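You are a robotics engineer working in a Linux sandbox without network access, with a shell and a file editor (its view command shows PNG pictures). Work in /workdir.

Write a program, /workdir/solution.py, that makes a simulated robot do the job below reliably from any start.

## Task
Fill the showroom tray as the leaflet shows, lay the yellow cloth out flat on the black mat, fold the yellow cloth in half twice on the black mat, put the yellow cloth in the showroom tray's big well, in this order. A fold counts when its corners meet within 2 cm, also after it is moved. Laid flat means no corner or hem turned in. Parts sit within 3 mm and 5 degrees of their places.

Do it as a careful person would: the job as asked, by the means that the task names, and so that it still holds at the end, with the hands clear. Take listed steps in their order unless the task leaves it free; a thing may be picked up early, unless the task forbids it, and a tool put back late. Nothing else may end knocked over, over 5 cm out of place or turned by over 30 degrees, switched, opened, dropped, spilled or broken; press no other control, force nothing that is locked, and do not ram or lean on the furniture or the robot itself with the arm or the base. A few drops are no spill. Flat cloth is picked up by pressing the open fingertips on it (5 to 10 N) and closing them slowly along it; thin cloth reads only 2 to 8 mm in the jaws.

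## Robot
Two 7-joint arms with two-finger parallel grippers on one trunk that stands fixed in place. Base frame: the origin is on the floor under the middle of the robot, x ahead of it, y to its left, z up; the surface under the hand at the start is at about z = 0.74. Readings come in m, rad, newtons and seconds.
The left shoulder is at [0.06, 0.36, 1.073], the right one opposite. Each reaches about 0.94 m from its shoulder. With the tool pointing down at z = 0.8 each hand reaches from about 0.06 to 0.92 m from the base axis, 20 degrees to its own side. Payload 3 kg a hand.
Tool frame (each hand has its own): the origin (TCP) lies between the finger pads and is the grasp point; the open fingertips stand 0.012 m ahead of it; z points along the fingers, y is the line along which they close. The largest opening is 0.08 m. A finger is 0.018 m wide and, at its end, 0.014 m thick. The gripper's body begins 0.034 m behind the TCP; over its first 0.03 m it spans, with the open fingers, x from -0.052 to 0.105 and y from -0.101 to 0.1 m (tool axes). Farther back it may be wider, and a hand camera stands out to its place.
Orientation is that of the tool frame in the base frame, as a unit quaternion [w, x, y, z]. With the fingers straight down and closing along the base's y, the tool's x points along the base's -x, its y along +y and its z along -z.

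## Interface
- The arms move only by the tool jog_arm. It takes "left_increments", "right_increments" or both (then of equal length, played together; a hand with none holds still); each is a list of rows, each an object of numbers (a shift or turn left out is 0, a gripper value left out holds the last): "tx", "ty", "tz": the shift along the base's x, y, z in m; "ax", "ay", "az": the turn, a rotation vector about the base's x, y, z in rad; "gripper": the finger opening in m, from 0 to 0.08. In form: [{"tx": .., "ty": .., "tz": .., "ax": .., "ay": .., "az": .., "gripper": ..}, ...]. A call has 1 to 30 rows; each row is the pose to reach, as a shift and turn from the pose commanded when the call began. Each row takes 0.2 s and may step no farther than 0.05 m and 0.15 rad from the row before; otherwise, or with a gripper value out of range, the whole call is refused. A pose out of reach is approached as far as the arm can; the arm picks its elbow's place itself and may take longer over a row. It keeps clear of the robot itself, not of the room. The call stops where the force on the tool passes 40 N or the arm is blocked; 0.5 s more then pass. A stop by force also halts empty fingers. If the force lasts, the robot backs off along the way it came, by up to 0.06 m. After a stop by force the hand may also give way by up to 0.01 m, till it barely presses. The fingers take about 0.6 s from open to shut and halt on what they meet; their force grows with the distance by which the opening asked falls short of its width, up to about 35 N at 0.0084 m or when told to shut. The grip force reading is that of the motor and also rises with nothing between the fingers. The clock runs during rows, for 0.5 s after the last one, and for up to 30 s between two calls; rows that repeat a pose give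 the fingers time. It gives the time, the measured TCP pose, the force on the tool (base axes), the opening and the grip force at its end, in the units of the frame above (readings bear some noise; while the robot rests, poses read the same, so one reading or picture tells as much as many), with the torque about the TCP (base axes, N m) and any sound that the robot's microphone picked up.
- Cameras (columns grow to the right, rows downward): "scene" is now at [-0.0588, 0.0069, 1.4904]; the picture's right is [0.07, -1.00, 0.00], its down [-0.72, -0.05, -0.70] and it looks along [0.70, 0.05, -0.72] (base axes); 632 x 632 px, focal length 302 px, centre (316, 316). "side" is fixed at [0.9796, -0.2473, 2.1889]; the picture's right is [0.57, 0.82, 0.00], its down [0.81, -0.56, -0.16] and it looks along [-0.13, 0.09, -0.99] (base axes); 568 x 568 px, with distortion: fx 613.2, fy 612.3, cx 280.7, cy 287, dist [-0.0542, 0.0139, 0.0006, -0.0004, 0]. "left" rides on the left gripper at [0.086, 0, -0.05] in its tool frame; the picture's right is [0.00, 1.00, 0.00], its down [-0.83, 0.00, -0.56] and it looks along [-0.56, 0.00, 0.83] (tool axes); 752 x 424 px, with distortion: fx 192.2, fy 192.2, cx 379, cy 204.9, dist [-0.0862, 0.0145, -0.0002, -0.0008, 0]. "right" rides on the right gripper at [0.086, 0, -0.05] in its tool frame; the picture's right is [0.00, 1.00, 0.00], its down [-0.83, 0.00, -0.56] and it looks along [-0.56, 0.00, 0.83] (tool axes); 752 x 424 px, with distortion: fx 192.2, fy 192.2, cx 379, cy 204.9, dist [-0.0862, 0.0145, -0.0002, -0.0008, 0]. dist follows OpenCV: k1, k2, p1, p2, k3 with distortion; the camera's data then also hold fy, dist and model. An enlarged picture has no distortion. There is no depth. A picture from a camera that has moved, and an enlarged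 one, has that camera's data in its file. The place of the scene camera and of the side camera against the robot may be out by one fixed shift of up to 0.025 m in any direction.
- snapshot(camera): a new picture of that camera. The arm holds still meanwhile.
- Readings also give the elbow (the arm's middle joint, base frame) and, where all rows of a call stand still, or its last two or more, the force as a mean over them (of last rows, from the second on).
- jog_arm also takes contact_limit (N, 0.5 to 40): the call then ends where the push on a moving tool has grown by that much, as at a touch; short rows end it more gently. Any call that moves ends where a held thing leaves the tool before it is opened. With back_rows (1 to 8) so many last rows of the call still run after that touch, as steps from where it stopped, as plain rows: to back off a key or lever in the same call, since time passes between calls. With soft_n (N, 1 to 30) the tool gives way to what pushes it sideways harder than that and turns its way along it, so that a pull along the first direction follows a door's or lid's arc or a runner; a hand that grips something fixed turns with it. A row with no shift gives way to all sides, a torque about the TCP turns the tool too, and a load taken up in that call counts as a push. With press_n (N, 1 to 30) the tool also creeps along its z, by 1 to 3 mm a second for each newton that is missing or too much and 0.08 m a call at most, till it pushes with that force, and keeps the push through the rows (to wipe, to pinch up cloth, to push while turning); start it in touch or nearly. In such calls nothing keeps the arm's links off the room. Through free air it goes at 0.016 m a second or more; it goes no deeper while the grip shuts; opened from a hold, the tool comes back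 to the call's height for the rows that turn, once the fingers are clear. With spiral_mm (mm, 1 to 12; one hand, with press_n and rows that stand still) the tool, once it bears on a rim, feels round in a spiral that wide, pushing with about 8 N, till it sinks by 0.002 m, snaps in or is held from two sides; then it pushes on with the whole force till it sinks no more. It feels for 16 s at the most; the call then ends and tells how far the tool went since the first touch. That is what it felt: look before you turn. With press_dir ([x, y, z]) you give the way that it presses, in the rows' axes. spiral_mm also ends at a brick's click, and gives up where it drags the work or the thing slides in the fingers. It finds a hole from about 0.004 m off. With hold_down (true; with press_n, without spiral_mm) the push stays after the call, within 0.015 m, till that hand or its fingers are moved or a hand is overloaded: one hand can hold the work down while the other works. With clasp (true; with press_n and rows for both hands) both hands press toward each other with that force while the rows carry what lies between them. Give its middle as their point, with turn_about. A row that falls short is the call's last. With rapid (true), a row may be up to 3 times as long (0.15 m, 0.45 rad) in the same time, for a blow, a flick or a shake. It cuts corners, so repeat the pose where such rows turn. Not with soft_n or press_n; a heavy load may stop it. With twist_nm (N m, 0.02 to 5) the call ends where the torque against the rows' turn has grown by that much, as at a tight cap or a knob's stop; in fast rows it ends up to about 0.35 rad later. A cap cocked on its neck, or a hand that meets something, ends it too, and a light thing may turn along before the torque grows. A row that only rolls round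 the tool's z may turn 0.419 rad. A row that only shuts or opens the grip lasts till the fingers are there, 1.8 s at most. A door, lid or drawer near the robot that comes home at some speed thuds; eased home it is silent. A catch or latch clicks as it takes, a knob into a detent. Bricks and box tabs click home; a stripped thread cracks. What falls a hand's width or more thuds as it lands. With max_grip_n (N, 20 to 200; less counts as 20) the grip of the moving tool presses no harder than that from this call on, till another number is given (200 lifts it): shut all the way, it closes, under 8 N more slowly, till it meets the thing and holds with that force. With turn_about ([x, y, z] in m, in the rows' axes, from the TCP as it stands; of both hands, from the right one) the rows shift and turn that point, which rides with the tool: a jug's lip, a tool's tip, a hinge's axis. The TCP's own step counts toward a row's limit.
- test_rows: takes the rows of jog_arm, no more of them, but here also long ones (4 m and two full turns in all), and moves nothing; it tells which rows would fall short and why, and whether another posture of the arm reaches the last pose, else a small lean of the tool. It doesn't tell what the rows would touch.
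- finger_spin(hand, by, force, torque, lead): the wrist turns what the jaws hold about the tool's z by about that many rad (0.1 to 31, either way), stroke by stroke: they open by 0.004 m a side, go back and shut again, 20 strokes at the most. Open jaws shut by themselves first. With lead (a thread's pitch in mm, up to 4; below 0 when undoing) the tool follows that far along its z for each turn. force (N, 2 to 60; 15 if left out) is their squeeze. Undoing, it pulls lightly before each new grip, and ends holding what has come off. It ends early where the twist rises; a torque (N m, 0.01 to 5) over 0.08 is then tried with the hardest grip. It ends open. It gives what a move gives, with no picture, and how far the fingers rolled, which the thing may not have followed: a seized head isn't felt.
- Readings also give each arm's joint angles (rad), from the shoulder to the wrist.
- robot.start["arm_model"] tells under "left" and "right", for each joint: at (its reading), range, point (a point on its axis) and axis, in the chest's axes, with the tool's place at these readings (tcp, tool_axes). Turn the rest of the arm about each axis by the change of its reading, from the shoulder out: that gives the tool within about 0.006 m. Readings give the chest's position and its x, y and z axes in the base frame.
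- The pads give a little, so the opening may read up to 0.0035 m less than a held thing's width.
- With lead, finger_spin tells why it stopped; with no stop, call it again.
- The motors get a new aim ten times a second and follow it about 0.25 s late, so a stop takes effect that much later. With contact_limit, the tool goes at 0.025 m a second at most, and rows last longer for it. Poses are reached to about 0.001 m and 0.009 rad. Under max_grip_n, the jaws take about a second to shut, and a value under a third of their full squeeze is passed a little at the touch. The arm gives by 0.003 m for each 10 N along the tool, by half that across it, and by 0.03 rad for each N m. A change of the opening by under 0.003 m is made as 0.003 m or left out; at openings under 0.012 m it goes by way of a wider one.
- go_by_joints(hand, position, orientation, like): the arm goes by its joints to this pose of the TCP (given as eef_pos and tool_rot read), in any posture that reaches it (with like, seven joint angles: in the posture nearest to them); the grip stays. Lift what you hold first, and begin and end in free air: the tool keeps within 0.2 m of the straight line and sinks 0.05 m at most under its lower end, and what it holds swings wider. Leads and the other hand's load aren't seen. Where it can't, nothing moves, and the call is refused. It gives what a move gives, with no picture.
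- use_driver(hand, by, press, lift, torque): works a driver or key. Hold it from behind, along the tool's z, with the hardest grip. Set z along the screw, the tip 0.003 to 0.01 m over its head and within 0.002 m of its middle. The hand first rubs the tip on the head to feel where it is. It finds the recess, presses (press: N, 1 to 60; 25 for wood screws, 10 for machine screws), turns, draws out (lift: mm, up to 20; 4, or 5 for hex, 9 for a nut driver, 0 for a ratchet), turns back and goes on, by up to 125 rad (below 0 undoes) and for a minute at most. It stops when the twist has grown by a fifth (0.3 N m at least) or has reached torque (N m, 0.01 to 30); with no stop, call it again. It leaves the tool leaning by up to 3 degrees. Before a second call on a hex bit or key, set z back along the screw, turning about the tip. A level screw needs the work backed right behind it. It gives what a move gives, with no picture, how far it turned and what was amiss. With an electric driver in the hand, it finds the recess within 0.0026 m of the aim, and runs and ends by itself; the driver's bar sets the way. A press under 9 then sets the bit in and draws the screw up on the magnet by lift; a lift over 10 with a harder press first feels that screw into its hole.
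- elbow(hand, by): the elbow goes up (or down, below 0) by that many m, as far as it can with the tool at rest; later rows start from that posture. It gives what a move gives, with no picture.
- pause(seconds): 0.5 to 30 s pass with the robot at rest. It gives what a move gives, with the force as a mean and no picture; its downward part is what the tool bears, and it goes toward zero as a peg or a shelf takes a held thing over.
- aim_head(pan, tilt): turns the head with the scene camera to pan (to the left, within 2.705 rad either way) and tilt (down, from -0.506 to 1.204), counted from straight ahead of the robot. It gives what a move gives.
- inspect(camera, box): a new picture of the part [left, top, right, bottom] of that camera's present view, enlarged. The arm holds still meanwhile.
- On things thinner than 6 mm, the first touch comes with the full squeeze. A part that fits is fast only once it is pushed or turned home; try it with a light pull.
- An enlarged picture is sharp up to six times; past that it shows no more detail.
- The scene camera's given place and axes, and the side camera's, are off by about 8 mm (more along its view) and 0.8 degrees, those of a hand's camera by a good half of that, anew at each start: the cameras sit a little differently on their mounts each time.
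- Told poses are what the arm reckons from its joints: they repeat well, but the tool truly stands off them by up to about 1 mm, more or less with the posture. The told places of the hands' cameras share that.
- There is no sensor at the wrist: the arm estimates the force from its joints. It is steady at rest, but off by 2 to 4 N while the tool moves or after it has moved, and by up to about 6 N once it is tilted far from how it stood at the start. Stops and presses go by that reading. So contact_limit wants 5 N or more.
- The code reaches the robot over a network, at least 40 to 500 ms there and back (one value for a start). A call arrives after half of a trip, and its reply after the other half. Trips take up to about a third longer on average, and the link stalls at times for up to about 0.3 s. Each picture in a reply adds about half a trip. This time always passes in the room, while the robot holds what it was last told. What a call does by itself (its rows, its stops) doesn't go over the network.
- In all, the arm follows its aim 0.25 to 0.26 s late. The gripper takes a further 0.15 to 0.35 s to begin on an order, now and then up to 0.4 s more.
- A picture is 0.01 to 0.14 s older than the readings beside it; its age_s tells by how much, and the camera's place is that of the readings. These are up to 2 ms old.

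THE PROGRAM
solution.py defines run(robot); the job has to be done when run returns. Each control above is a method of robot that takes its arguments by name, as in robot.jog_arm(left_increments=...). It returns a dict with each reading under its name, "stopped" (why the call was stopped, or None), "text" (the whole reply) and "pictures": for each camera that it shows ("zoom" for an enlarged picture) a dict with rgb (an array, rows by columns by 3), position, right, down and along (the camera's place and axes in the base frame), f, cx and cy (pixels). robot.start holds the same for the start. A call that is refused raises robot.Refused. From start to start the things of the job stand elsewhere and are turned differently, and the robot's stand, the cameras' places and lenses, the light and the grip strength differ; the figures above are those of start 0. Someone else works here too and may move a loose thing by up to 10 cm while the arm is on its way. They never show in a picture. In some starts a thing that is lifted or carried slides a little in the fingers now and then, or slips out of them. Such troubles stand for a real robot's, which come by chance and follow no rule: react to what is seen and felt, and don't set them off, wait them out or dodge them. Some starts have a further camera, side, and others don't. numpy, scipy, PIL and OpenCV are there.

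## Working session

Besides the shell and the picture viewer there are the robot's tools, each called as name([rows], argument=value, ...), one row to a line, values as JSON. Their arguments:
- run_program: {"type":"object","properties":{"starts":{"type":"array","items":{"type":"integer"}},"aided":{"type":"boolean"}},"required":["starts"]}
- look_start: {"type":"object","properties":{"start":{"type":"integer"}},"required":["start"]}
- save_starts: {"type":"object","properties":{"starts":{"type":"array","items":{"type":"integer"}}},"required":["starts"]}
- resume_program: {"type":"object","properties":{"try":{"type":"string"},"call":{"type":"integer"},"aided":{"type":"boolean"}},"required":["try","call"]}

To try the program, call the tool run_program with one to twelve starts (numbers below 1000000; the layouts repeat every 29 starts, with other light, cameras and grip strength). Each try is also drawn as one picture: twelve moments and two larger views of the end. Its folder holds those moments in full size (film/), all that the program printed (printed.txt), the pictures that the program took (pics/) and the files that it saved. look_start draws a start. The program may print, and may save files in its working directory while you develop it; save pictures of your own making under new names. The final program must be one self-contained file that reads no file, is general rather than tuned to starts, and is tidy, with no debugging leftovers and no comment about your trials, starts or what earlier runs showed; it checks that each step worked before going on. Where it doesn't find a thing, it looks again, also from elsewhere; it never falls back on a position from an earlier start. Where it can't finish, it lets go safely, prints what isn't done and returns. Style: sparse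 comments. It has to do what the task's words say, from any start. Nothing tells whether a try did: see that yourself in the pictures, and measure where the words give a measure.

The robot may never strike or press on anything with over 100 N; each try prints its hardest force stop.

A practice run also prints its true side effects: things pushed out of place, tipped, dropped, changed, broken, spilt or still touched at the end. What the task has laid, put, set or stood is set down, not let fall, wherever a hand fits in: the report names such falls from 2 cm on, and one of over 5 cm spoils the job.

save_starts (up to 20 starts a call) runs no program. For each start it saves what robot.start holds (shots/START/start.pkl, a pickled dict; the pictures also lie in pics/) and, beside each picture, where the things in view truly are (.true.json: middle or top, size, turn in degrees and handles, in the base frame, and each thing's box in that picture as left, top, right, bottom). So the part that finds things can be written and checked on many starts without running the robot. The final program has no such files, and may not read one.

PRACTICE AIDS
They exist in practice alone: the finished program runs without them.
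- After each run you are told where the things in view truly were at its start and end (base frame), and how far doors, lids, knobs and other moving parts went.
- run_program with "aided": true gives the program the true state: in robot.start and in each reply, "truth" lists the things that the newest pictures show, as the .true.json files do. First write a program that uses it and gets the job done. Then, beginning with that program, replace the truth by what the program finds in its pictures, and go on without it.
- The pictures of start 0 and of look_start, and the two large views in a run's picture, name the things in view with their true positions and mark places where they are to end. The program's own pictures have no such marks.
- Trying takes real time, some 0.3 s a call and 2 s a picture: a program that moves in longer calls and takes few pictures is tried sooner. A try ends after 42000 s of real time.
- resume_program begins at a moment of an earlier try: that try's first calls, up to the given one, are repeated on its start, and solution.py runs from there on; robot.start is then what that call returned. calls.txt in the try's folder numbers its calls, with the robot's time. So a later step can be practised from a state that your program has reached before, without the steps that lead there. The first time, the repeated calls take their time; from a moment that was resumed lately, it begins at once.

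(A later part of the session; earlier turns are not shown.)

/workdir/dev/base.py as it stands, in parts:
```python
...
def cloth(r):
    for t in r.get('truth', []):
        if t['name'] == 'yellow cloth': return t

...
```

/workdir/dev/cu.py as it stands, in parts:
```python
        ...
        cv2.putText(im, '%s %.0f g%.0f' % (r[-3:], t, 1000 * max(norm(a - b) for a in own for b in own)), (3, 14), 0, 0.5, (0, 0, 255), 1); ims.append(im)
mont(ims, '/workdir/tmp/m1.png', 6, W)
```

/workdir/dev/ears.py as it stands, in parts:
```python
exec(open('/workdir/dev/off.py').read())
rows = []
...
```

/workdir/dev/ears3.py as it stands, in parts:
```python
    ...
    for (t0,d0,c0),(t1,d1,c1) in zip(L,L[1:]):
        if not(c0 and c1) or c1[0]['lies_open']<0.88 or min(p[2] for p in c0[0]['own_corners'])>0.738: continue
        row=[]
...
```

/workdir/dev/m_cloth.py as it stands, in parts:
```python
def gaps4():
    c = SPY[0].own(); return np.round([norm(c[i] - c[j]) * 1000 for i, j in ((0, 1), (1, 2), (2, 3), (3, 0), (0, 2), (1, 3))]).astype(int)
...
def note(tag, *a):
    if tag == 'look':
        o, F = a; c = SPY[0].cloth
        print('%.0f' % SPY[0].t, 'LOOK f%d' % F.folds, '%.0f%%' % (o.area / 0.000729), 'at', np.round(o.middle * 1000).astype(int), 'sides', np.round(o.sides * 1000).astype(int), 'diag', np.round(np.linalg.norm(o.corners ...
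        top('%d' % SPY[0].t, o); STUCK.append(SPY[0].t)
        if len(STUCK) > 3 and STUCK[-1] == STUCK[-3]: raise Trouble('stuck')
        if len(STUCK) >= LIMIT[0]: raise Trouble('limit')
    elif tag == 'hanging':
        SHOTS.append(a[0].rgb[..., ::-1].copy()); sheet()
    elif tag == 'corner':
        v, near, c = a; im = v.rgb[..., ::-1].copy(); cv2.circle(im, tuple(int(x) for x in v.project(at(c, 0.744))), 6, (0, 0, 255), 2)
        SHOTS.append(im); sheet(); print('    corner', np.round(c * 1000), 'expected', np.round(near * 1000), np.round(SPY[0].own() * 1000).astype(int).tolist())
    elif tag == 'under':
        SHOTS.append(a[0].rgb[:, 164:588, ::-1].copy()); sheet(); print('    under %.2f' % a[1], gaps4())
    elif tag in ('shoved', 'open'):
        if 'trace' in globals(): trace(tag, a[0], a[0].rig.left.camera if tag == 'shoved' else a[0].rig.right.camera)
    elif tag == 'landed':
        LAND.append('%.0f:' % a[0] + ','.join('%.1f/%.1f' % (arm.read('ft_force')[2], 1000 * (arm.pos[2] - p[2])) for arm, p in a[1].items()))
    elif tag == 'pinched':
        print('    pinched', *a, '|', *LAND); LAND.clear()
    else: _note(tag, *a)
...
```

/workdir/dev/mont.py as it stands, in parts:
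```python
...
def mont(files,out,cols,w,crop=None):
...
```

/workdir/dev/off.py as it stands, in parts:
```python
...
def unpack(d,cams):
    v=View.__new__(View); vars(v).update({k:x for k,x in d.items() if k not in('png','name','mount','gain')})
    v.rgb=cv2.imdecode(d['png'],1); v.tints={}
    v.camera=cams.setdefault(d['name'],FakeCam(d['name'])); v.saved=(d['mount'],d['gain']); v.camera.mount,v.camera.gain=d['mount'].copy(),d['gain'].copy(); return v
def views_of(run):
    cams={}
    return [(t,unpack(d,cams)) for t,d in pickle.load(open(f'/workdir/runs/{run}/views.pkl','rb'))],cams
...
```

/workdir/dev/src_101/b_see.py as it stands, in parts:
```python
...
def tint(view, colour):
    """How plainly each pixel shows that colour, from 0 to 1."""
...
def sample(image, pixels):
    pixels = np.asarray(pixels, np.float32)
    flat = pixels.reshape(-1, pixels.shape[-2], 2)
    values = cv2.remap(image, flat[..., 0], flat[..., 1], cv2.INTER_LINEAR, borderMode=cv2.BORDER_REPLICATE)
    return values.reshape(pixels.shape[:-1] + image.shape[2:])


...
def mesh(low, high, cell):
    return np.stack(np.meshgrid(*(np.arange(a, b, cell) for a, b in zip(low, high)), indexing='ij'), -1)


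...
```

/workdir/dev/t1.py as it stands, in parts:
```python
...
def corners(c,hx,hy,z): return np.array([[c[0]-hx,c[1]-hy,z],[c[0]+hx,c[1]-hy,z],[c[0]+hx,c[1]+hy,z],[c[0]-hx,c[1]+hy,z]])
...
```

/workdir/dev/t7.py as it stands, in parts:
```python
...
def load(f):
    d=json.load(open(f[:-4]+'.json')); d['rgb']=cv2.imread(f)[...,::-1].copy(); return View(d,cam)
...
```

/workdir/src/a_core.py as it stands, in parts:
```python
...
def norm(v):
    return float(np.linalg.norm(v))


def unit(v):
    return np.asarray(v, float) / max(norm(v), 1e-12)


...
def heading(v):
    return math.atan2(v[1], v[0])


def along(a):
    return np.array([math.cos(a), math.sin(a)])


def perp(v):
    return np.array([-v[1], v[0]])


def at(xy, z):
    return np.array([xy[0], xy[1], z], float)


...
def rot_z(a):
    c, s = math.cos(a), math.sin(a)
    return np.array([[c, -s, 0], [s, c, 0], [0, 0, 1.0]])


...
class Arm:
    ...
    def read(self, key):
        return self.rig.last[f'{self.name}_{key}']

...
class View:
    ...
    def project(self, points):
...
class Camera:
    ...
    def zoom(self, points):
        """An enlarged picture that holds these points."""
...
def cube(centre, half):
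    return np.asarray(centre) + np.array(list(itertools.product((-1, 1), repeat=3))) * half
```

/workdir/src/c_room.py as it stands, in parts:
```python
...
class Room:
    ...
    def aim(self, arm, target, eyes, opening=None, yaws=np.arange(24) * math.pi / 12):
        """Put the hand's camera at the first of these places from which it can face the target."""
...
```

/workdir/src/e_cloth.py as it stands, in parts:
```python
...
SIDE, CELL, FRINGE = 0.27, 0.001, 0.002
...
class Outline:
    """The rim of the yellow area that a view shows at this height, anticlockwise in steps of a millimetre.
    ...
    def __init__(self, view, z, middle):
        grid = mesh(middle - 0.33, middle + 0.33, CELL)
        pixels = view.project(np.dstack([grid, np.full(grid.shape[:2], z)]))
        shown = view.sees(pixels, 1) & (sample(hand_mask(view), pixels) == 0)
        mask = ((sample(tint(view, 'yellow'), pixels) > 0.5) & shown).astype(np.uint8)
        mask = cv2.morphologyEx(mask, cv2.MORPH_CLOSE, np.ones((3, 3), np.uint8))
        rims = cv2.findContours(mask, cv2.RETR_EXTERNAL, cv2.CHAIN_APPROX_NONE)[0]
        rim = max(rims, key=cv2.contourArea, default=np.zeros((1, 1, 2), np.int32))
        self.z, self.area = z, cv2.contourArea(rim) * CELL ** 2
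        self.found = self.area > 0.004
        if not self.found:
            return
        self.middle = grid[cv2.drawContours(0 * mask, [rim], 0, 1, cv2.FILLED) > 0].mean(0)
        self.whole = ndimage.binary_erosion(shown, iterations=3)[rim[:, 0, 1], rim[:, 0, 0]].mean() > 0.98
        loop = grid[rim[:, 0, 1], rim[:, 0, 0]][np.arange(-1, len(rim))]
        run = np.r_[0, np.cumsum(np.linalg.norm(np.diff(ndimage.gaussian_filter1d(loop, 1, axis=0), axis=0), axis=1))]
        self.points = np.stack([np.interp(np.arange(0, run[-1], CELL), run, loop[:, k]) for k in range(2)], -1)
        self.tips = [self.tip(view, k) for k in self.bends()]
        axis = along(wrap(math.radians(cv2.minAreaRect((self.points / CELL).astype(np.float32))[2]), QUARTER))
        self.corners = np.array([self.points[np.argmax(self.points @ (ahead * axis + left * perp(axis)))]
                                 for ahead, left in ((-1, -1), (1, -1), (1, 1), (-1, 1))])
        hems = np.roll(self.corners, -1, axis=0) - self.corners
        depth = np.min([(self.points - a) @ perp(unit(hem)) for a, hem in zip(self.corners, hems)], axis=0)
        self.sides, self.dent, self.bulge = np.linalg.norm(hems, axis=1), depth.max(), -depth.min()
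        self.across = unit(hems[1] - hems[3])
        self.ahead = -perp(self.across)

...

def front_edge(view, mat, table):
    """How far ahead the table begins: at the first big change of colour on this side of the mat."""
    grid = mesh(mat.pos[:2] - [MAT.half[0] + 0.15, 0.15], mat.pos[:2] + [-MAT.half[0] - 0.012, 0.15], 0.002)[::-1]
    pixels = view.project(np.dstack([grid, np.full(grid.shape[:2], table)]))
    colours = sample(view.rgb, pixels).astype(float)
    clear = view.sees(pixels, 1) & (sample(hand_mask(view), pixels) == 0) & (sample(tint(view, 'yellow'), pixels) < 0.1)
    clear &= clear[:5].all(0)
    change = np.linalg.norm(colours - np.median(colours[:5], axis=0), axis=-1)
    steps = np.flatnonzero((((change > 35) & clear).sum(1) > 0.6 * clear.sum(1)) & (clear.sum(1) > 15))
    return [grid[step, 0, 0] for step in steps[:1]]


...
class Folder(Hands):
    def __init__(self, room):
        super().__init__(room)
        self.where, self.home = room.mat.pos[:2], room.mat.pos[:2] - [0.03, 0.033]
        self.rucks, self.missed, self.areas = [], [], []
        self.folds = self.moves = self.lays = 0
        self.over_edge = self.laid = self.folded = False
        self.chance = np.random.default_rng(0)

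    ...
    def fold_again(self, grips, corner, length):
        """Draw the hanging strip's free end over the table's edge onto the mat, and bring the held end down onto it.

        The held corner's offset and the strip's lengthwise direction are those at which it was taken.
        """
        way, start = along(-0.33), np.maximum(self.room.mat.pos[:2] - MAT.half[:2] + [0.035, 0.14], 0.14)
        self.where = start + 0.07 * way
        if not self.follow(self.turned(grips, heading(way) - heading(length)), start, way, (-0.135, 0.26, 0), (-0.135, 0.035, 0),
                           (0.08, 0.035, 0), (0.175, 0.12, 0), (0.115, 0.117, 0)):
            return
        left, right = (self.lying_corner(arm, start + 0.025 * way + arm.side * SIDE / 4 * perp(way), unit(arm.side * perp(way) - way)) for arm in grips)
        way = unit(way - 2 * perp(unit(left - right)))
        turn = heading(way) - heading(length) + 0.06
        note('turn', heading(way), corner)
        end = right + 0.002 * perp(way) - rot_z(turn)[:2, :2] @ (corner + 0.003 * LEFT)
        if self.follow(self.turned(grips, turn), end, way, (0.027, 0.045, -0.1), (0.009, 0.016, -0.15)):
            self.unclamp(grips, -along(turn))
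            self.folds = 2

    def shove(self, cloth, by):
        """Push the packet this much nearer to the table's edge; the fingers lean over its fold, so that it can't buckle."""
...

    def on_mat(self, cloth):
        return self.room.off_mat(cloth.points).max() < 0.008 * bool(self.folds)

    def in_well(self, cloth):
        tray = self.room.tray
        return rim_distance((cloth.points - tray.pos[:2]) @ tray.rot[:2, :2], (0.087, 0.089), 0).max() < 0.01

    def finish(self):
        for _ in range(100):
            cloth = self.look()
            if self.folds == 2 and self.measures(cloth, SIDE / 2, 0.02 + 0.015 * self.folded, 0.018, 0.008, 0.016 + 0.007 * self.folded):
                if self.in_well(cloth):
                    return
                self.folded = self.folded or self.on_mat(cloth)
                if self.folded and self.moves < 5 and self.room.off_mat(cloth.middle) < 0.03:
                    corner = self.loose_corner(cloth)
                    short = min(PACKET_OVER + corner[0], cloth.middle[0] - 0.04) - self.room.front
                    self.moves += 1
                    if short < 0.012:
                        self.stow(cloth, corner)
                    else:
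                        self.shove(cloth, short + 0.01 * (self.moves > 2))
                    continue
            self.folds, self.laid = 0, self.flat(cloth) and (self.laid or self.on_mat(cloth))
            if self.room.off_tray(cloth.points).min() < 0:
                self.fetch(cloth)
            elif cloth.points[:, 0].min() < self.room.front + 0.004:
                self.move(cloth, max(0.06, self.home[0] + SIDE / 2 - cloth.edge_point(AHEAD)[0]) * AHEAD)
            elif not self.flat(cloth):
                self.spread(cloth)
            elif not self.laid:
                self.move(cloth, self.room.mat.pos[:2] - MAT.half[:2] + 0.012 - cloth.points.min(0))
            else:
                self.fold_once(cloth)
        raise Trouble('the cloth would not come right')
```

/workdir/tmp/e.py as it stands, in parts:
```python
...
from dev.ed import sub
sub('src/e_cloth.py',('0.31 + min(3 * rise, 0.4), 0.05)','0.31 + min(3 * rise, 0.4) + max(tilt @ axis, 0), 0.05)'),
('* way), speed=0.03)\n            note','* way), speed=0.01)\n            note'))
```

```bash
cd /workdir && cat > dev/cu2.py <<'E'
exec(open('/workdir/dev/off.py').read())
cases = []
for r in sorted(glob.glob('/workdir/runs/%s_*' % sys.argv[1])):
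    raw = pickle.load(open(r + '/views.pkl', 'rb')); last = -99; top = None
    for tag, d in raw:
        if not tag.startswith('closeups'):
            top = d; continue
        t = float(tag.split('@')[1])
        if t > last + 60: cases.append(['%s %.0f' % (r[-3:], t), top, []])
        last = t; cases[-1][2].append(d)
pickle.dump(cases, open('/workdir/tmp/cu.pkl', 'wb')); print(len(cases), [len(c[2]) for c in cases])
E
python3 dev/cu2.py '10[16]'
cat > dev/cu3.py <<'E'
exec(open('/workdir/dev/off.py').read())
cases = pickle.load(open('/workdir/tmp/cu.pkl', 'rb')); ims = []
FINE = 0.00025
def edges(view, corner, out, z):
    grid = corner + mesh(np.array([-0.05, -0.04]), np.array([0.015, 0.04]), FINE) @ np.array([out, perp(out)])
    px = view.project(np.dstack([grid, np.full(grid.shape[:2], z)]))
    rgb = sample(view.rgb, px); mask = sample(tint(view, 'yellow'), px) > 0.5
    light = np.log(rgb.astype(np.float32).sum(-1) + 10)
    return rgb, mask, ndimage.gaussian_gradient_magnitude(light, 1.2)
for name, top, close in cases:
    cams = {}; top = unpack(top, cams); v = unpack(close[int(sys.argv[1])], cams)
    own = np.array([x for x in v.things if 'cloth' in x['name']][0]['own_corners'])
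    o = Outline(top, 0.752, own.mean(0)[:2]); rgb, mask, g = edges(v, o.corners[2], unit(o.ahead + o.across), 0.752)
    inner = ndimage.binary_erosion(mask, iterations=6)
    print(name, 'noise %.4f p90 %.4f' % (np.median(g[inner]), np.percentile(g[inner], 80)), v.rgb.shape, '%.2f mm/px' % (1000 * norm(v.eye - own[0]) / v.focal[0]))
    im = cv2.applyColorMap(np.clip(g * 255 / 0.04, 0, 255).astype(np.uint8), cv2.COLORMAP_JET); im[~mask] //= 3
    cv2.putText(im, '%s g%.0f' % (name, 1000 * max(norm(a - b) for a in own for b in own)), (3, 14), 0, 0.5, (255, 255, 255), 1); ims.append(im)
mont(ims, '/workdir/tmp/m1.png', 6, 260)
E
python3 dev/cu3.py 0 | cut -c1-70 | head -24; grep -n "def mesh" -A3 src/b_see.py
```

```text
24 [3, 3, 3, 3, 3, 3, 3, 3, 3, 3, 3, 3, 3, 3, 3, 3, 3, 3, 3, 3, 3, 3, 3, 3]
173 972 noise 0.0044 p90 0.0079 (421, 752, 3) 0.24 mm/px
173 1837 noise 0.0058 p90 0.0492 (421, 752, 3) 0.24 mm/px
173 2995 noise 0.0051 p90 0.0317 (421, 752, 3) 0.23 mm/px
174 1135 noise 0.0044 p90 0.0071 (421, 752, 3) 0.23 mm/px
174 1544 noise 0.0050 p90 0.0099 (421, 752, 3) 0.23 mm/px
174 2137 noise 0.0080 p90 0.0600 (421, 752, 3) 0.23 mm/px
175 1401 noise 0.0054 p90 0.0218 (421, 752, 3) 0.23 mm/px
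175 2144 noise 0.0045 p90 0.0081 (421, 752, 3) 0.23 mm/px
176 2056 noise 0.0047 p90 0.0111 (421, 752, 3) 0.24 mm/px
176 3320 noise 0.0064 p90 0.0371 (421, 752, 3) 0.24 mm/px
177 1002 noise 0.0048 p90 0.0086 (421, 752, 3) 0.24 mm/px
177 1605 noise 0.0055 p90 0.0119 (421, 752, 3) 0.25 mm/px
177 2570 noise 0.0059 p90 0.0133 (421, 752, 3) 0.24 mm/px
178 2049 noise 0.0018 p90 0.0095 (421, 752, 3) 0.23 mm/px
178 3914 noise 0.0031 p90 0.0411 (421, 752, 3) 0.23 mm/px
180 1252 noise 0.0035 p90 0.0118 (421, 752, 3) 0.24 mm/px
180 2266 noise 0.0042 p90 0.0093 (421, 752, 3) 0.24 mm/px
179 1721 noise 0.0049 p90 0.0094 (421, 752, 3) 0.23 mm/px
181 856 noise 0.0050 p90 0.0097 (421, 752, 3) 0.24 mm/px
182 1700 noise 0.0061 p90 0.0104 (421, 752, 3) 0.24 mm/px
183 1242 noise 0.0049 p90 0.0085 (421, 752, 3) 0.23 mm/px
184 1315 noise 0.0071 p90 0.0125 (421, 752, 3) 0.23 mm/px
186 1437 noise 0.0066 p90 0.0333 (421, 752, 3) 0.23 mm/px
187 1632 noise 0.0057 p90 0.0148 (421, 752, 3) 0.24 mm/px
328:def mesh(low, high, cell):
329-    return np.stack(np.meshgrid(*(np.arange(a, b, cell) for a, b in zip(low, high)), indexing='ij'), -1)
330-
331-
```

View /workdir/tmp/m1.png

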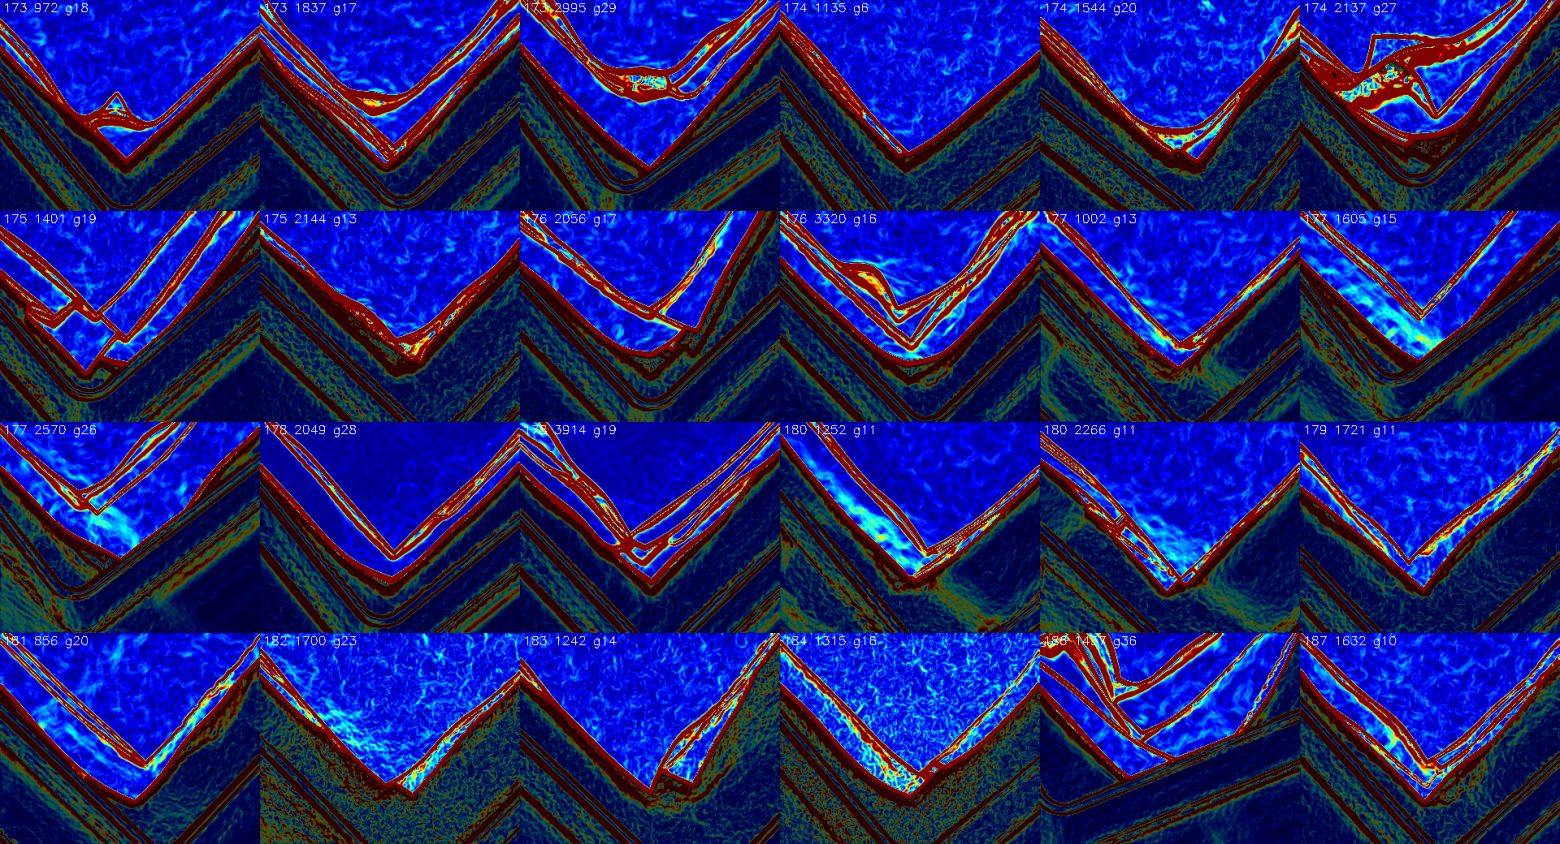

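```bash
cd /workdir && cat > dev/cu3.py <<'E'
exec(open('/workdir/dev/off.py').read())
cases = pickle.load(open('/workdir/tmp/cu.pkl', 'rb')); ims = []
FINE = 0.00025
def top_corner(view, corner, out, z):
    grid = corner + mesh(np.array([-0.05, -0.04]), np.array([0.015, 0.04]), FINE) @ np.array([out, perp(out)])
    px = view.project(np.dstack([grid, np.full(grid.shape[:2], z)]))
    mask = sample(tint(view, 'yellow'), px) > 0.5
    g = ndimage.gaussian_gradient_magnitude(np.log(sample(view.rgb, px).sum(-1) + 10.0), 1.2)
    smooth = ndimage.binary_opening(mask & (g < 0.012 + 2.5 * np.median(g[mask])), iterations=3)
    labels = ndimage.label(smooth)[0]
    seed = np.bincount(labels[:40, 120:200].ravel(), minlength=2)[1:].argmax() + 1
    top = grid[labels == seed]
    return top[np.argmax(top @ out)], grid[ndimage.binary_opening(mask, iterations=2)], labels == seed
for name, top, close in cases:
    cams = {}; top = unpack(top, cams); V = [unpack(c, cams) for c in close]
    own = np.array([x for x in V[0].things if 'cloth' in x['name']][0]['own_corners'])
    o = Outline(top, 0.752, own.mean(0)[:2]); out = unit(o.ahead + o.across); res = []
    fan = np.array([along(heading(out) + a) for a in np.linspace(-0.6, 0.6, 7)])
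    for v in V:
        T, P, lab = top_corner(v, o.corners[2], out, 0.752)
        near = o.points[np.linalg.norm(o.points - o.corners[2], axis=1) < 0.03]; P = P[np.linalg.norm(P - o.corners[2], axis=1) < 0.03]
        res.append('%2.0f/%2.0f' % (1000 * ((near - T) @ fan.T).max(), 1000 * ((P - T) @ fan.T).max()))
    print('%-9s true %2.0f' % (name, 1000 * max(norm(a - b) for a in own for b in own)), *res, '|', np.round((own - [*o.corners[2], 0.748]) @ rot_z(heading(out)) * 1000).astype(int).tolist())
E
python3 dev/cu3.py
```

```text
173 972   true 18 15/14 15/14 14/13 | [[-6, -2, 1], [-17, -5, 11], [-1, -1, 4], [-5, 0, 1]]
173 1837  true 17 21/23 20/20  3/ 3 | [[-2, -1, 1], [-14, -5, 11], [-3, 2, 7], [-4, -1, 2]]
173 2995  true 29 29/31 27/28  2/ 1 | [[-1, 0, 1], [-11, -10, 1], [-19, -4, 15], [-29, 1, 6]]
174 1135  true  6  4/ 3  4/ 3  4/ 2 | [[-1, 0, 6], [-2, -2, 2], [-4, 4, 3], [-5, 2, 4]]
174 1544  true 20 13/13 12/ 9 14/15 | [[0, 9, 3], [-2, 0, 5], [-3, 1, 12], [-11, -8, 1]]
174 2137  true 27 37/31 32/29 39/33 | [[-21, -15, 21], [-4, -7, 4], [-3, 2, 10], [-13, 2, 6]]
175 1401  true 19 22/20 15/17 23/19 | [[-1, -1, 5], [-2, -13, 1], [-10, -1, 4], [-17, -11, 6]]
175 2144  true 13 11/11 12/ 5 11/12 | [[-5, 6, 10], [-4, 1, 11], [-6, 7, 1], [-6, 9, 1]]
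176 2056  true 17 21/16 20/17 21/16 | [[-8, 7, 4], [-2, 0, 9], [-10, 15, 8], [-16, -1, 8]]
176 3320  true 16 22/21 19/17  6/ 6 | [[-6, 4, 1], [-14, -4, 12], [-7, 0, 8], [-1, -1, 6]]
177 1002  true 13 12/ 9 13/ 9  5/ 2 | [[-1, 2, 4], [-7, 8, 5], [-6, 3, 8], [-7, -5, 1]]
177 1605  true 15 20/17  4/ 2 12/ 1 | [[-9, 2, 2], [-3, -1, 4], [-17, -3, 4], [-18, -3, 5]]
177 2570  true 26 33/25  8/ 4 36/21 | [[-3, 1, 7], [-12, -10, 5], [-23, -15, 11], [-21, -10, 5]]
178 2049  true 28 11/11 11/11  3/ 5 | [[-1, 0, 5], [-28, 5, 6], [-8, 0, 6], [-6, -8, 1]]
178 3914  true 19 17/18  2/ 2 17/18 | [[-6, -3, 10], [-19, -3, 2], [-1, 0, 4], [-11, -7, 9]]
180 1252  true 11 14/12 15/13  3/ 5 | [[0, 1, 4], [0, 0, 4], [-8, 8, 6], [-7, 5, 9]]
180 2266  true 11  5/ 7  5/ 9  1/ 3 | [[-1, 2, 5], [-4, 8, 4], [0, 5, 2], [1, -2, 1]]
179 1721  true 11 10/11  7/ 8 11/12 | [[0, -2, 1], [-8, -4, 7], [-3, -6, 8], [-7, -10, 1]]
181 856   true 20 14/16 15/12  3/ 4 | [[1, 2, 1], [-6, -14, 1], [-9, 5, 5], [-11, 1, 5]]
182 1700  true 23  9/ 8  7/ 6 10/10 | [[-2, 7, 1], [-3, -1, 4], [-1, -2, 7], [-22, -3, 0]]
183 1242  true 14  8/ 8  5/ 6  9/ 9 | [[-3, 13, 4], [-5, 0, 4], [1, 0, 6], [-7, 2, 1]]
184 1315  true 16  9/10  9/11  3/ 2 | [[0, -1, 2], [-6, 10, 8], [-3, 2, 8], [-4, -4, 1]]
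186 1437  true 36 38/31 15/16 40/29 | [[-5, 10, 5], [-16, -10, 7], [-26, -18, 13], [-2, 0, 11]]
187 1632  true 10 11/14 12/13  1/ 2 | [[-1, -2, 1], [-4, -2, 3], [-5, 3, 8], [-7, -1, 8]]
```

```bash
cd /workdir && python3 - <<'E'
import sys; sys.path.insert(0,'.')
from dev.ed import sub
sub('src/e_cloth.py',
("""        self.z, self.area = z, cv2.contourArea(rim) * CELL ** 2
""", """        self.arm, self.z, self.area = view.camera.arm, z, cv2.contourArea(rim) * CELL ** 2
"""),
("""def front_edge(view, mat, table):""", '''def top_corner(view, corner, out):
    """The corner of a packet's top layer, which is the smooth area that the first hem bounds."""
    grid = corner[:2] + mesh((-0.05, -0.04), (0.015, 0.04), CELL / 4) @ np.array([out, perp(out)])
    pixels = view.project(np.dstack([grid, np.full(grid.shape[:2], corner[2])]))
    yellow = sample(tint(view, 'yellow'), pixels) > 0.5
    slope = ndimage.gaussian_gradient_magnitude(np.log(sample(view.rgb, pixels).sum(-1) + 10.0), 1.2)
    inside = np.s_[:40, 120:200]
    areas = ndimage.label(ndimage.binary_opening(yellow & (slope < 0.012 + 2.5 * np.median(slope[inside])), iterations=3))[0]
    top = grid[areas == 1 + np.bincount(areas[inside].ravel(), minlength=2)[1:].argmax()]
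    return max(top, key=out.dot, default=grid[0, 0])


def front_edge(view, mat, table):'''),
("""        self.folds = self.moves = self.lays = 0
""", """        self.folds = self.moves = self.lays = self.packets = 0
"""),
("""            self.folds = 2

""", """            self.folds, self.packets = 2, self.packets + 1

"""),
("""    def on_mat(self, cloth):""", '''    def corners_meet(self, cloth, k):
        """Whether a slanting look at the packet's corner k shows the top layer's corner close to those under it."""
        corner, out = at(cloth.corners[k], cloth.z), unit(cloth.corners[k] - cloth.corners[k - 2])
        target = corner - at(0.017 * out, 0)
        if not self.room.aim(cloth.arm, target, [target + at(far * out, 0.17) for far in (0.15, 0.11, 0.07)]):
            return False
        top = top_corner(cloth.arm.camera.zoom(cube(target, [0.04, 0.04, 0.01])), corner, out)
        rim = cloth.points[np.linalg.norm(cloth.points - corner[:2], axis=1) < 0.03]
        gap = max(((rim - top) @ along(heading(out) + turn)).max() for turn in np.linspace(-0.6, 0.6, 7))
        note('meet', gap)
        return gap < 0.017 + 0.0015 * self.packets

    def on_mat(self, cloth):'''),
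("""                if self.in_well(cloth):
                    return
                self.folded = self.folded or self.on_mat(cloth)
""", """                if self.in_well(cloth) and self.corners_meet(cloth, 2):
                    return
                self.folded = self.folded or self.on_mat(cloth) and self.corners_meet(cloth, 0)
"""))
sub('dev/m_cloth.py', ("""    elif tag == 'under':""", """    elif tag == 'meet':
        print('%.0f' % SPY[0].t, 'MEET %.0f true %d' % (a[0] * 1000, gaps4().max()))
    elif tag == 'under':"""))
E
grep -E "LOOK|>|taut|pair" runs/106_start182/log.txt | cut -c1-175 | sed 's/diag \[[0-9 ]*\]//; s/| open.*//' | head -70; cp runs/106_start182/sheet.png tmp/m1.png; python3 -c "
import cv2; print(cv2.imread('/workdir/tmp/m1.png').shape)"
```

```text
88 MOVE right charger [ 0.8238 -0.1727] yaw -0.3 pitch 0.2 0.2 -> [ 0.8471 -0.3242  0.7679 -0.2624]
110 MOVE right charger [ 0.8128 -0.0934] yaw 0.0 pitch 0.2 0.2 -> [ 0.8474 -0.3737  0.7679 -0.786 ]
132 MOVE right charger [ 0.6247 -0.1561] yaw -3.4 pitch 0.35 0.35 -> [ 0.8467 -0.423   0.7688 -0.786 ]
160 MOVE right charger [ 0.7793 -0.033 ] yaw -4.2 pitch 0.2 0.2 -> [ 0.8473 -0.4737  0.7679 -0.786 ]
209 MOVE right green watch head [ 0.7446 -0.2519] yaw -1.4 pitch 0.0 0.0 -> [ 0.7703 -0.3315  0.7656 -1.5714]
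228 MOVE right red watch head [ 0.6444 -0.2469] yaw -2.7 pitch 0.35 0.35 -> [ 0.7702 -0.5153  0.768  -1.5714]
250 MOVE right orange watch head [ 0.5524 -0.2382] yaw -4.4 pitch 0.35 0.35 -> [ 0.7702 -0.4533  0.768  -1.5714]
277 MOVE right bottle [ 0.7237 -0.1784] yaw -0.3 pitch 0.0 0.0 -> [ 0.6383 -0.3294  0.8214 -0.2618]
299 MOVE right purple watch head [ 0.7349 -0.1055] yaw -3.5 pitch 0.0 0.0 -> [ 0.7702 -0.3935  0.7656 -0.0006]
330 MOVE right orange strap pack [ 0.5239 -0.0406] yaw -1.5 pitch 0.0 0.0 -> [ 0.6622 -0.5199  0.8004 -1.5714]
362 MOVE right red strap pack [ 0.696  -0.0118] yaw -2.1 pitch 0.0 0.0 -> [ 0.7062 -0.5199  0.8004 -3.1422]
395 MOVE right green strap pack [ 0.5849 -0.0645] yaw -2.8 pitch 0.0 0.0 -> [ 0.5742 -0.5198  0.8004 -1.5714]
425 MOVE right purple strap pack [ 0.5512 -0.1691] yaw -1.7 pitch 0.0 0.0 -> [ 0.6182 -0.5199  0.8004 -3.1422]
449 MOVE right bottle [ 0.6382 -0.3296] yaw 0.0 pitch 0.2 0.2 -> [ 0.8482 -0.5245  0.8214 -0.0006]
491 LOOK f0 30% at [673 187] sides [ 52 259  44 225]  dent 7 bulge 43 short 263 
491  > spread
491   pair 2.9 [0.6318 0.2891] [0.725  0.0953] -1.0 [ 0. -0.]
522   taut 0.286 0.172 0.53
556 LOOK f0 65% at [756  49] sides [250 220 162 232]  dent 5 bulge 30 short 144 
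556  > spread
556   pair 2.18 [0.7764 0.2005] [ 0.7823 -0.1115] 1.0 [-0. -0.]
586   taut 0.351 0.136 0.4
619 LOOK f0 50% at [774  93] sides [ 22 381  15 370]  dent 2 bulge 153 short 270 
619  > spread
619   pair 2.37 [0.8152 0.2552] [0.6895 0.0749] -1.0 [-0. -0.]
648   taut 0.23 0.232 0.73
674 LOOK f0 72% at [603 153] sides [207 250 216 237]  dent 19 bulge 16 short 76 
674  > move [0.131 0.   ]
694 LOOK f0 97% at [702 148] sides [271 267 248 254]  dent 10 bulge 14 short 23 
694  > spread
694   pair 1.9 [0.5873 0.2675] [0.6002 0.0415] -1.0 [ 0. -0.]
721   taut 0.232 0.236 0.81
747 LOOK f0 85% at [703  21] sides [245 268 218 255]  dent 6 bulge 11 short 55 
747  > spread
747   pair 2.57 [0.7916 0.1464] [ 0.8019 -0.0875] 1.0 [-0.  0.]
771   taut 0.232 0.248 0.78
797 LOOK f0 76% at [714  33] sides [243 271 161 248]  dent 17 bulge 24 short 66 
797  > spread
797   pair 2.44 [0.6973 0.1415] [ 0.5936 -0.0491] -1.0 [ 0. -0.]
819   taut 0.226 0.224 0.8
844 LOOK f0 80% at [610 169] sides [210 277 202 265]  dent 3 bulge 8 short 64 
844  > move [0.118 0.   ]
864 LOOK f0 104% at [698 168] sides [275 273 263 269]  dent 4 bulge 10 short 9 
864  > spread
864   pair 2.32 [0.5914 0.2802] [0.5888 0.0461] -1.0 [ 0. -0.]
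890   taut 0.235 0.24 0.86
915 LOOK f0 92% at [701  39] sides [244 272 241 272]  dent 3 bulge 8 short 29 
915  > spread
915   pair 3.72 [0.6078 0.1617] [ 0.6076 -0.0776] -1.0 [ 0. -0.]
945   taut 0.235 0.236 0.84
972 LOOK f0 77% at [604 155] sides [206 278 188 257]  dent 3 bulge 13 short 72 
972  > move [0.128 0.   ]
994 LOOK f0 104% at [699 154] sides [274 276 257 266]  dent 2 bulge 11 short 9 
994  > spread
994   pair 3.67 [0.5823 0.2683] [0.5925 0.0354] -1.0 [ 0. -0.]
1020   taut 0.234 0.236 0.87
1045 LOOK f0 93% at [701  29] sides [244 270 243 266]  dent 5 bulge 9 short 27 
1045  > spread
1045   pair 2.57 [0.6073 0.1386] [ 0.6057 -0.0915] -1.0 [0. 0.]
1070   taut 0.228 0.228 0.84
1096 LOOK f0 80% at [609 162] sides [210 274 209 268]  dent 2 bulge 6 short 57 
1096  > move [0.122 0.   ]
1120 LOOK f0 105% at [700 163] sides [274 271 262 272]  dent 1 bulge 13 short 10 
1120  > spread
1120   pair 1.81 [0.5929 0.2726] [0.5909 0.0413] -1.0 [ 0. -0.]
1145   taut 0.226 0.236 0.86
1171 LOOK f0 93% at [702  39] sides [242 270 237 268]  dent 5 bulge 10 short 29 
1171  > spread
1171   pair 3.59 [0.6069 0.1568] [ 0.6115 -0.0793] -1.0 [ 0. -0.]
1194   taut 0.232 0.232 0.85
(2000, 1500, 3)
```

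```bash
cd /workdir && grep -E "LOOK f0 10" runs/106_start182/log.txt | cut -c1-110; cat dev/pick.py; cat > dev/cor.py <<'E'
# cor.py RUN t,t,... : the four corners of the flat cloth, enlarged
exec(open('/workdir/dev/off.py').read())
ims = []
for arg in sys.argv[1:]:
    run, ts = arg.split(':'); V, cams = views_of(run)
    for t in map(float, ts.split(',')):
        tag, v = min(((tag, v) for tag, v in V if 'view_of' in tag), key=lambda x: abs(float(x[0].split('@')[1]) - t))
        own = np.array([x for x in v.things if 'cloth' in x['name']][0]['own_corners'])
        for k, c in enumerate(own):
            g = mesh(c[:2] + 0.03, c[:2] - 0.03, -0.0003); im = sample(v.rgb, v.project(np.dstack([g, np.full(g.shape[:2], c[2])])))[..., ::-1].copy()
            cv2.circle(im, (100, 100), 2, (255, 0, 0), -1); cv2.putText(im, '%.0f c%d z%.0f' % (t, k, c[2] * 1000), (3, 14), 0, 0.5, (0, 0, 255), 1); ims.append(im)
mont(ims, '/workdir/tmp/m1.png', 8, 190)
E
python3 dev/cor.py 106_start182:491,556,694,864,915,994,1120,1250
```

```text
864 LOOK f0 104% at [698 168] sides [275 273 263 269] diag [390 374] dent 4 bulge 10 short 9 | open 0.96 gaps 
994 LOOK f0 104% at [699 154] sides [274 276 257 266] diag [373 385] dent 2 bulge 11 short 9 | open 0.97 gaps 
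1120 LOOK f0 105% at [700 163] sides [274 271 262 272] diag [389 374] dent 1 bulge 13 short 10 | open 0.98 gap
1242 LOOK f0 104% at [697 154] sides [274 273 254 267] diag [370 385] dent 1 bulge 12 short 10 | open 0.97 gap
1350 LOOK f0 103% at [684  25] sides [272 270 263 272] diag [390 371] dent 4 bulge 11 short 12 | open 0.98 gap
1477 LOOK f0 106% at [699 161] sides [272 272 261 272] diag [388 374] dent 0 bulge 11 short 6 | open 0.98 gaps
# pick.py BATCH start:t,t start:t ... : rectified top views at these times
exec(open('/workdir/dev/off.py').read())
import re
ims = []; H = float(os.environ.get('H', 0.13)); W = int(os.environ.get('W', 300))
for a in sys.argv[2:]:
    s, ts = a.split(':'); run = '%s_start%s' % (sys.argv[1], s); V, cams = views_of(run); log = open('/workdir/runs/%s/log.txt' % run).read()
    for t in ts.split(','):
        tag, v = min(((tag, v) for tag, v in V if tag.startswith('view_of')), key=lambda x: abs(float(x[0].split('@')[1]) - float(t)))
        m = min(re.findall(r'(\d+) LOOK f\d \d+% at \[\s*(-?\d+)\s+(-?\d+)\]', log), key=lambda m: abs(float(m[0]) - float(t))); c = np.array([float(m[1]), float(m[2])]) / 1000
        g = mesh(c - H, c + H, 2 * H / W)[::-1, ::-1]
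        im = sample(v.rgb, v.project(np.dstack([g, np.full(g.shape[:2], 0.746)])))[..., ::-1].copy()
        f = lambda p: (int((c[1] + H - p[1]) / (2 * H / W)), int((c[0] + H - p[0]) / (2 * H / W)))
        cl = [x for x in (v.things or []) if 'cloth' in x['name']]
        for p in (cl[0]['own_corners'] if cl else []): cv2.circle(im, f(p), 3, (255, 0, 0), 1)
        cv2.putText(im, s + ' ' + t, (3, 14), 0, 0.5, (0, 0, 255), 1); ims.append(im)
mont(ims, '/workdir/tmp/m1.png', int(os.environ.get('C', 5)), W)
```

View /workdir/tmp/m1.png

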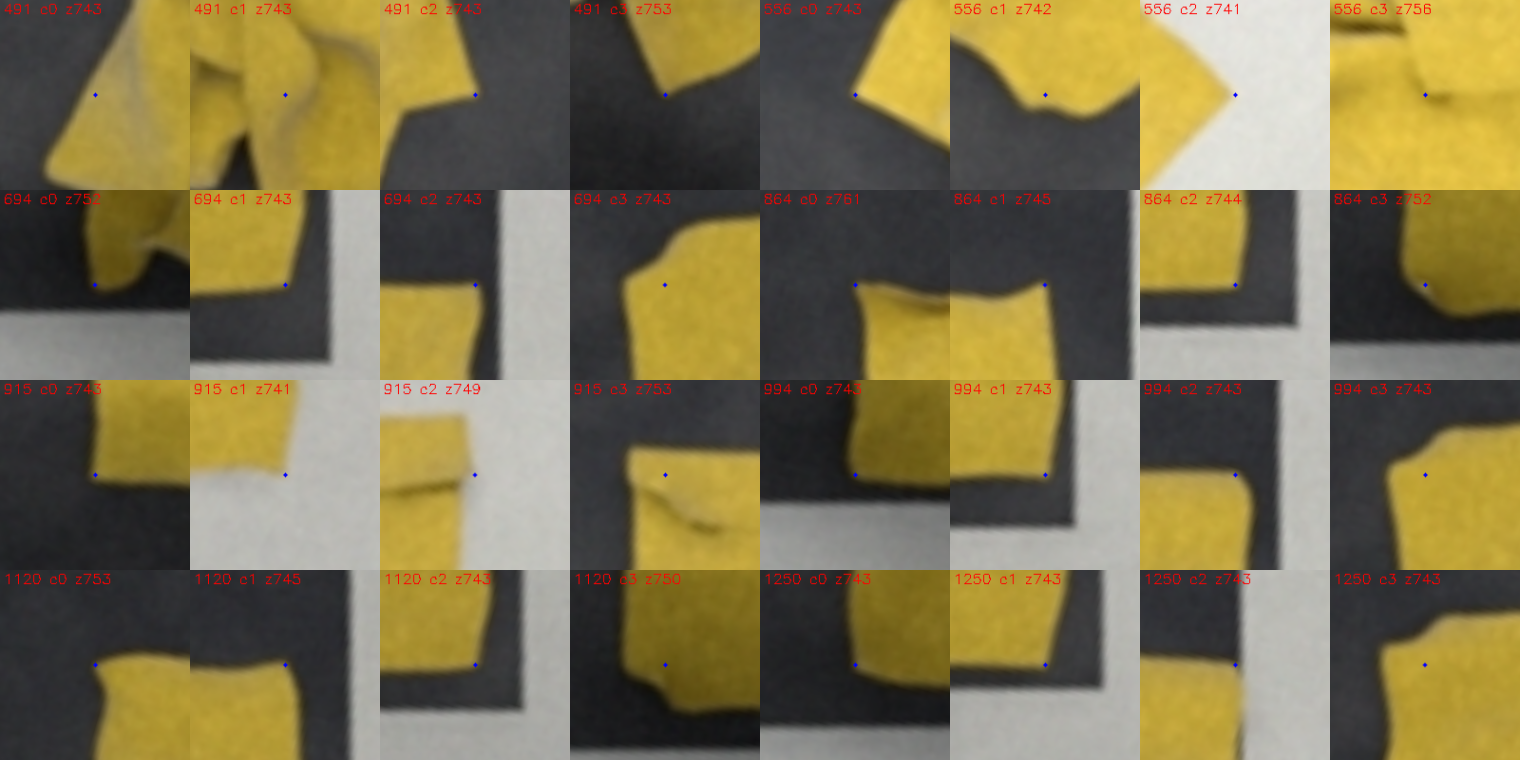

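```bash
cd /workdir && grep -n "def smooth" -A26 dev/src_101/e_cloth.py; cat dev/callat.py dev/addbase.py dev/res.py; python3 dev/callat.py 106_start182:864 106_start182:994
```

```text
450:    def smooth(self, cloth):
451-        """Stroke a curled corner out while the other hand holds the cloth down."""
452-        curled = np.argmin(np.linalg.norm(cloth.corners - cloth.middle, axis=1))
453-        way = unit(cloth.middle - cloth.corners[curled - 2])
454-        order = 1 if way[1] < 0 else -1
455-        holder, hand = self.rig.arms[::order]
456-        spots, strokes = cloth.middle + np.outer((-0.01, 0.125), way)[::order], np.outer((0, 0.075), way)[::order]
457-        poses = self.stance(spots, strokes)
458-        if poses is None:
459-            aside = next((aside for aside in (0.06, 0.1, 0.14) if self.stance(spots - 0.7 * aside * LEFT, strokes)), None)
460-            return self.move(cloth, -aside * LEFT) if aside and cloth.middle[1] - aside > self.bench[1] else self.spread(cloth)
461-        self.over_edge = False
462-        if self.approach(poses, 0) and self.land({holder: poses[holder]}, 11):
463-            self.rig.jog({holder: [{'tx': 0.0}] * 2}, press_n=self.push, press_dir=[0, 0, -1], hold_down=True)
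464-            if self.land({hand: poses[hand]}, 3):
465-                self.rub(hand, strokes.sum(0))
466-        for arm in (hand, holder):
467-            self.rise([arm], 0.04)
468-        return None
469-
470-    def move(self, cloth, shift):
471-        """Draw the whole cloth along by its leading side."""
472-        self.moves += 1
473-        if self.moves < 6 and self.slide(*cloth.foothold(unit(shift)), shift):
474-            self.where, self.rucks = cloth.middle + shift, [ruck + shift for ruck in self.rucks]
475-        else:
476-            self.fetch(cloth)
import sys,re
for spec in sys.argv[1:]:
    run,t=spec.split(':'); L=open(f'/workdir/runs/{run}/calls.txt').read().split('\n')
    print(run,*[l[:60] for l in L if (m:=re.search(r'(\d+\.?\d*) s',l)) and abs(float(m.group(1))-float(t))<2.5],sep='\n   ')
import pickle,glob,json,numpy as np
exec(open('/workdir/dev/bases_data.py').read())
for f in glob.glob('/workdir/runs/*/base.pkl'):
    s=int(f.split('start')[1].split('/')[0]); b=pickle.load(open(f,'rb'))
    BASES[s]=json.loads(json.dumps(b,default=lambda a:np.asarray(a).tolist()))
open('/workdir/dev/bases_data.py','w').write('\nBASES = '+repr(BASES)+'\n'); print(list(BASES))

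def resumed(robot, base):
    """A Room for a resumed try, from the truth and the mounts that the base try found."""
    import os
    first = pickle.load(open('/workdir/shots/%d/start.pkl' % (base % 29), 'rb')) if False else None
    for k, v in BASES[base]['start'].items(): robot.start.setdefault(k, v)
    robot.start.setdefault('pictures', {})
    rig = Rig(robot); room = Room(rig); B = BASES[base]
    for arm in rig.arms:
        j = arm.read('joint angles'); want = arm.azimuth(arm.pos) + arm.side * (j[6] + math.pi)
        arm.angles[0] = want + wrap(arm.angles[0] - want)
    for cam in (rig.head, rig.left.camera, rig.right.camera):
        cam.mount, cam.gain = map(np.array, B['cams'][cam.name])
    well = np.array(B['well']); room.tray = Thing(tray_kind([]), None, well); room.mat = Thing(MAT, None, well + [0.092, 0.575, -0.006])
    room.leaflet = np.array(B['leaflet'][0]), np.array(B['leaflet'][1])
    room.parts = [Thing(PACK, 'red', well, 0)]
    room.parts = [g for step in Filler(room).steps for g in step]
    for p in room.parts: p.placed = p
    return room
106_start182
   423 861.7 s jog_arm
   424 863.9 s jog_arm
   425 864.2 s inspect
106_start182
   480 994.2 s jog_arm
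   481 994.4 s inspect
```

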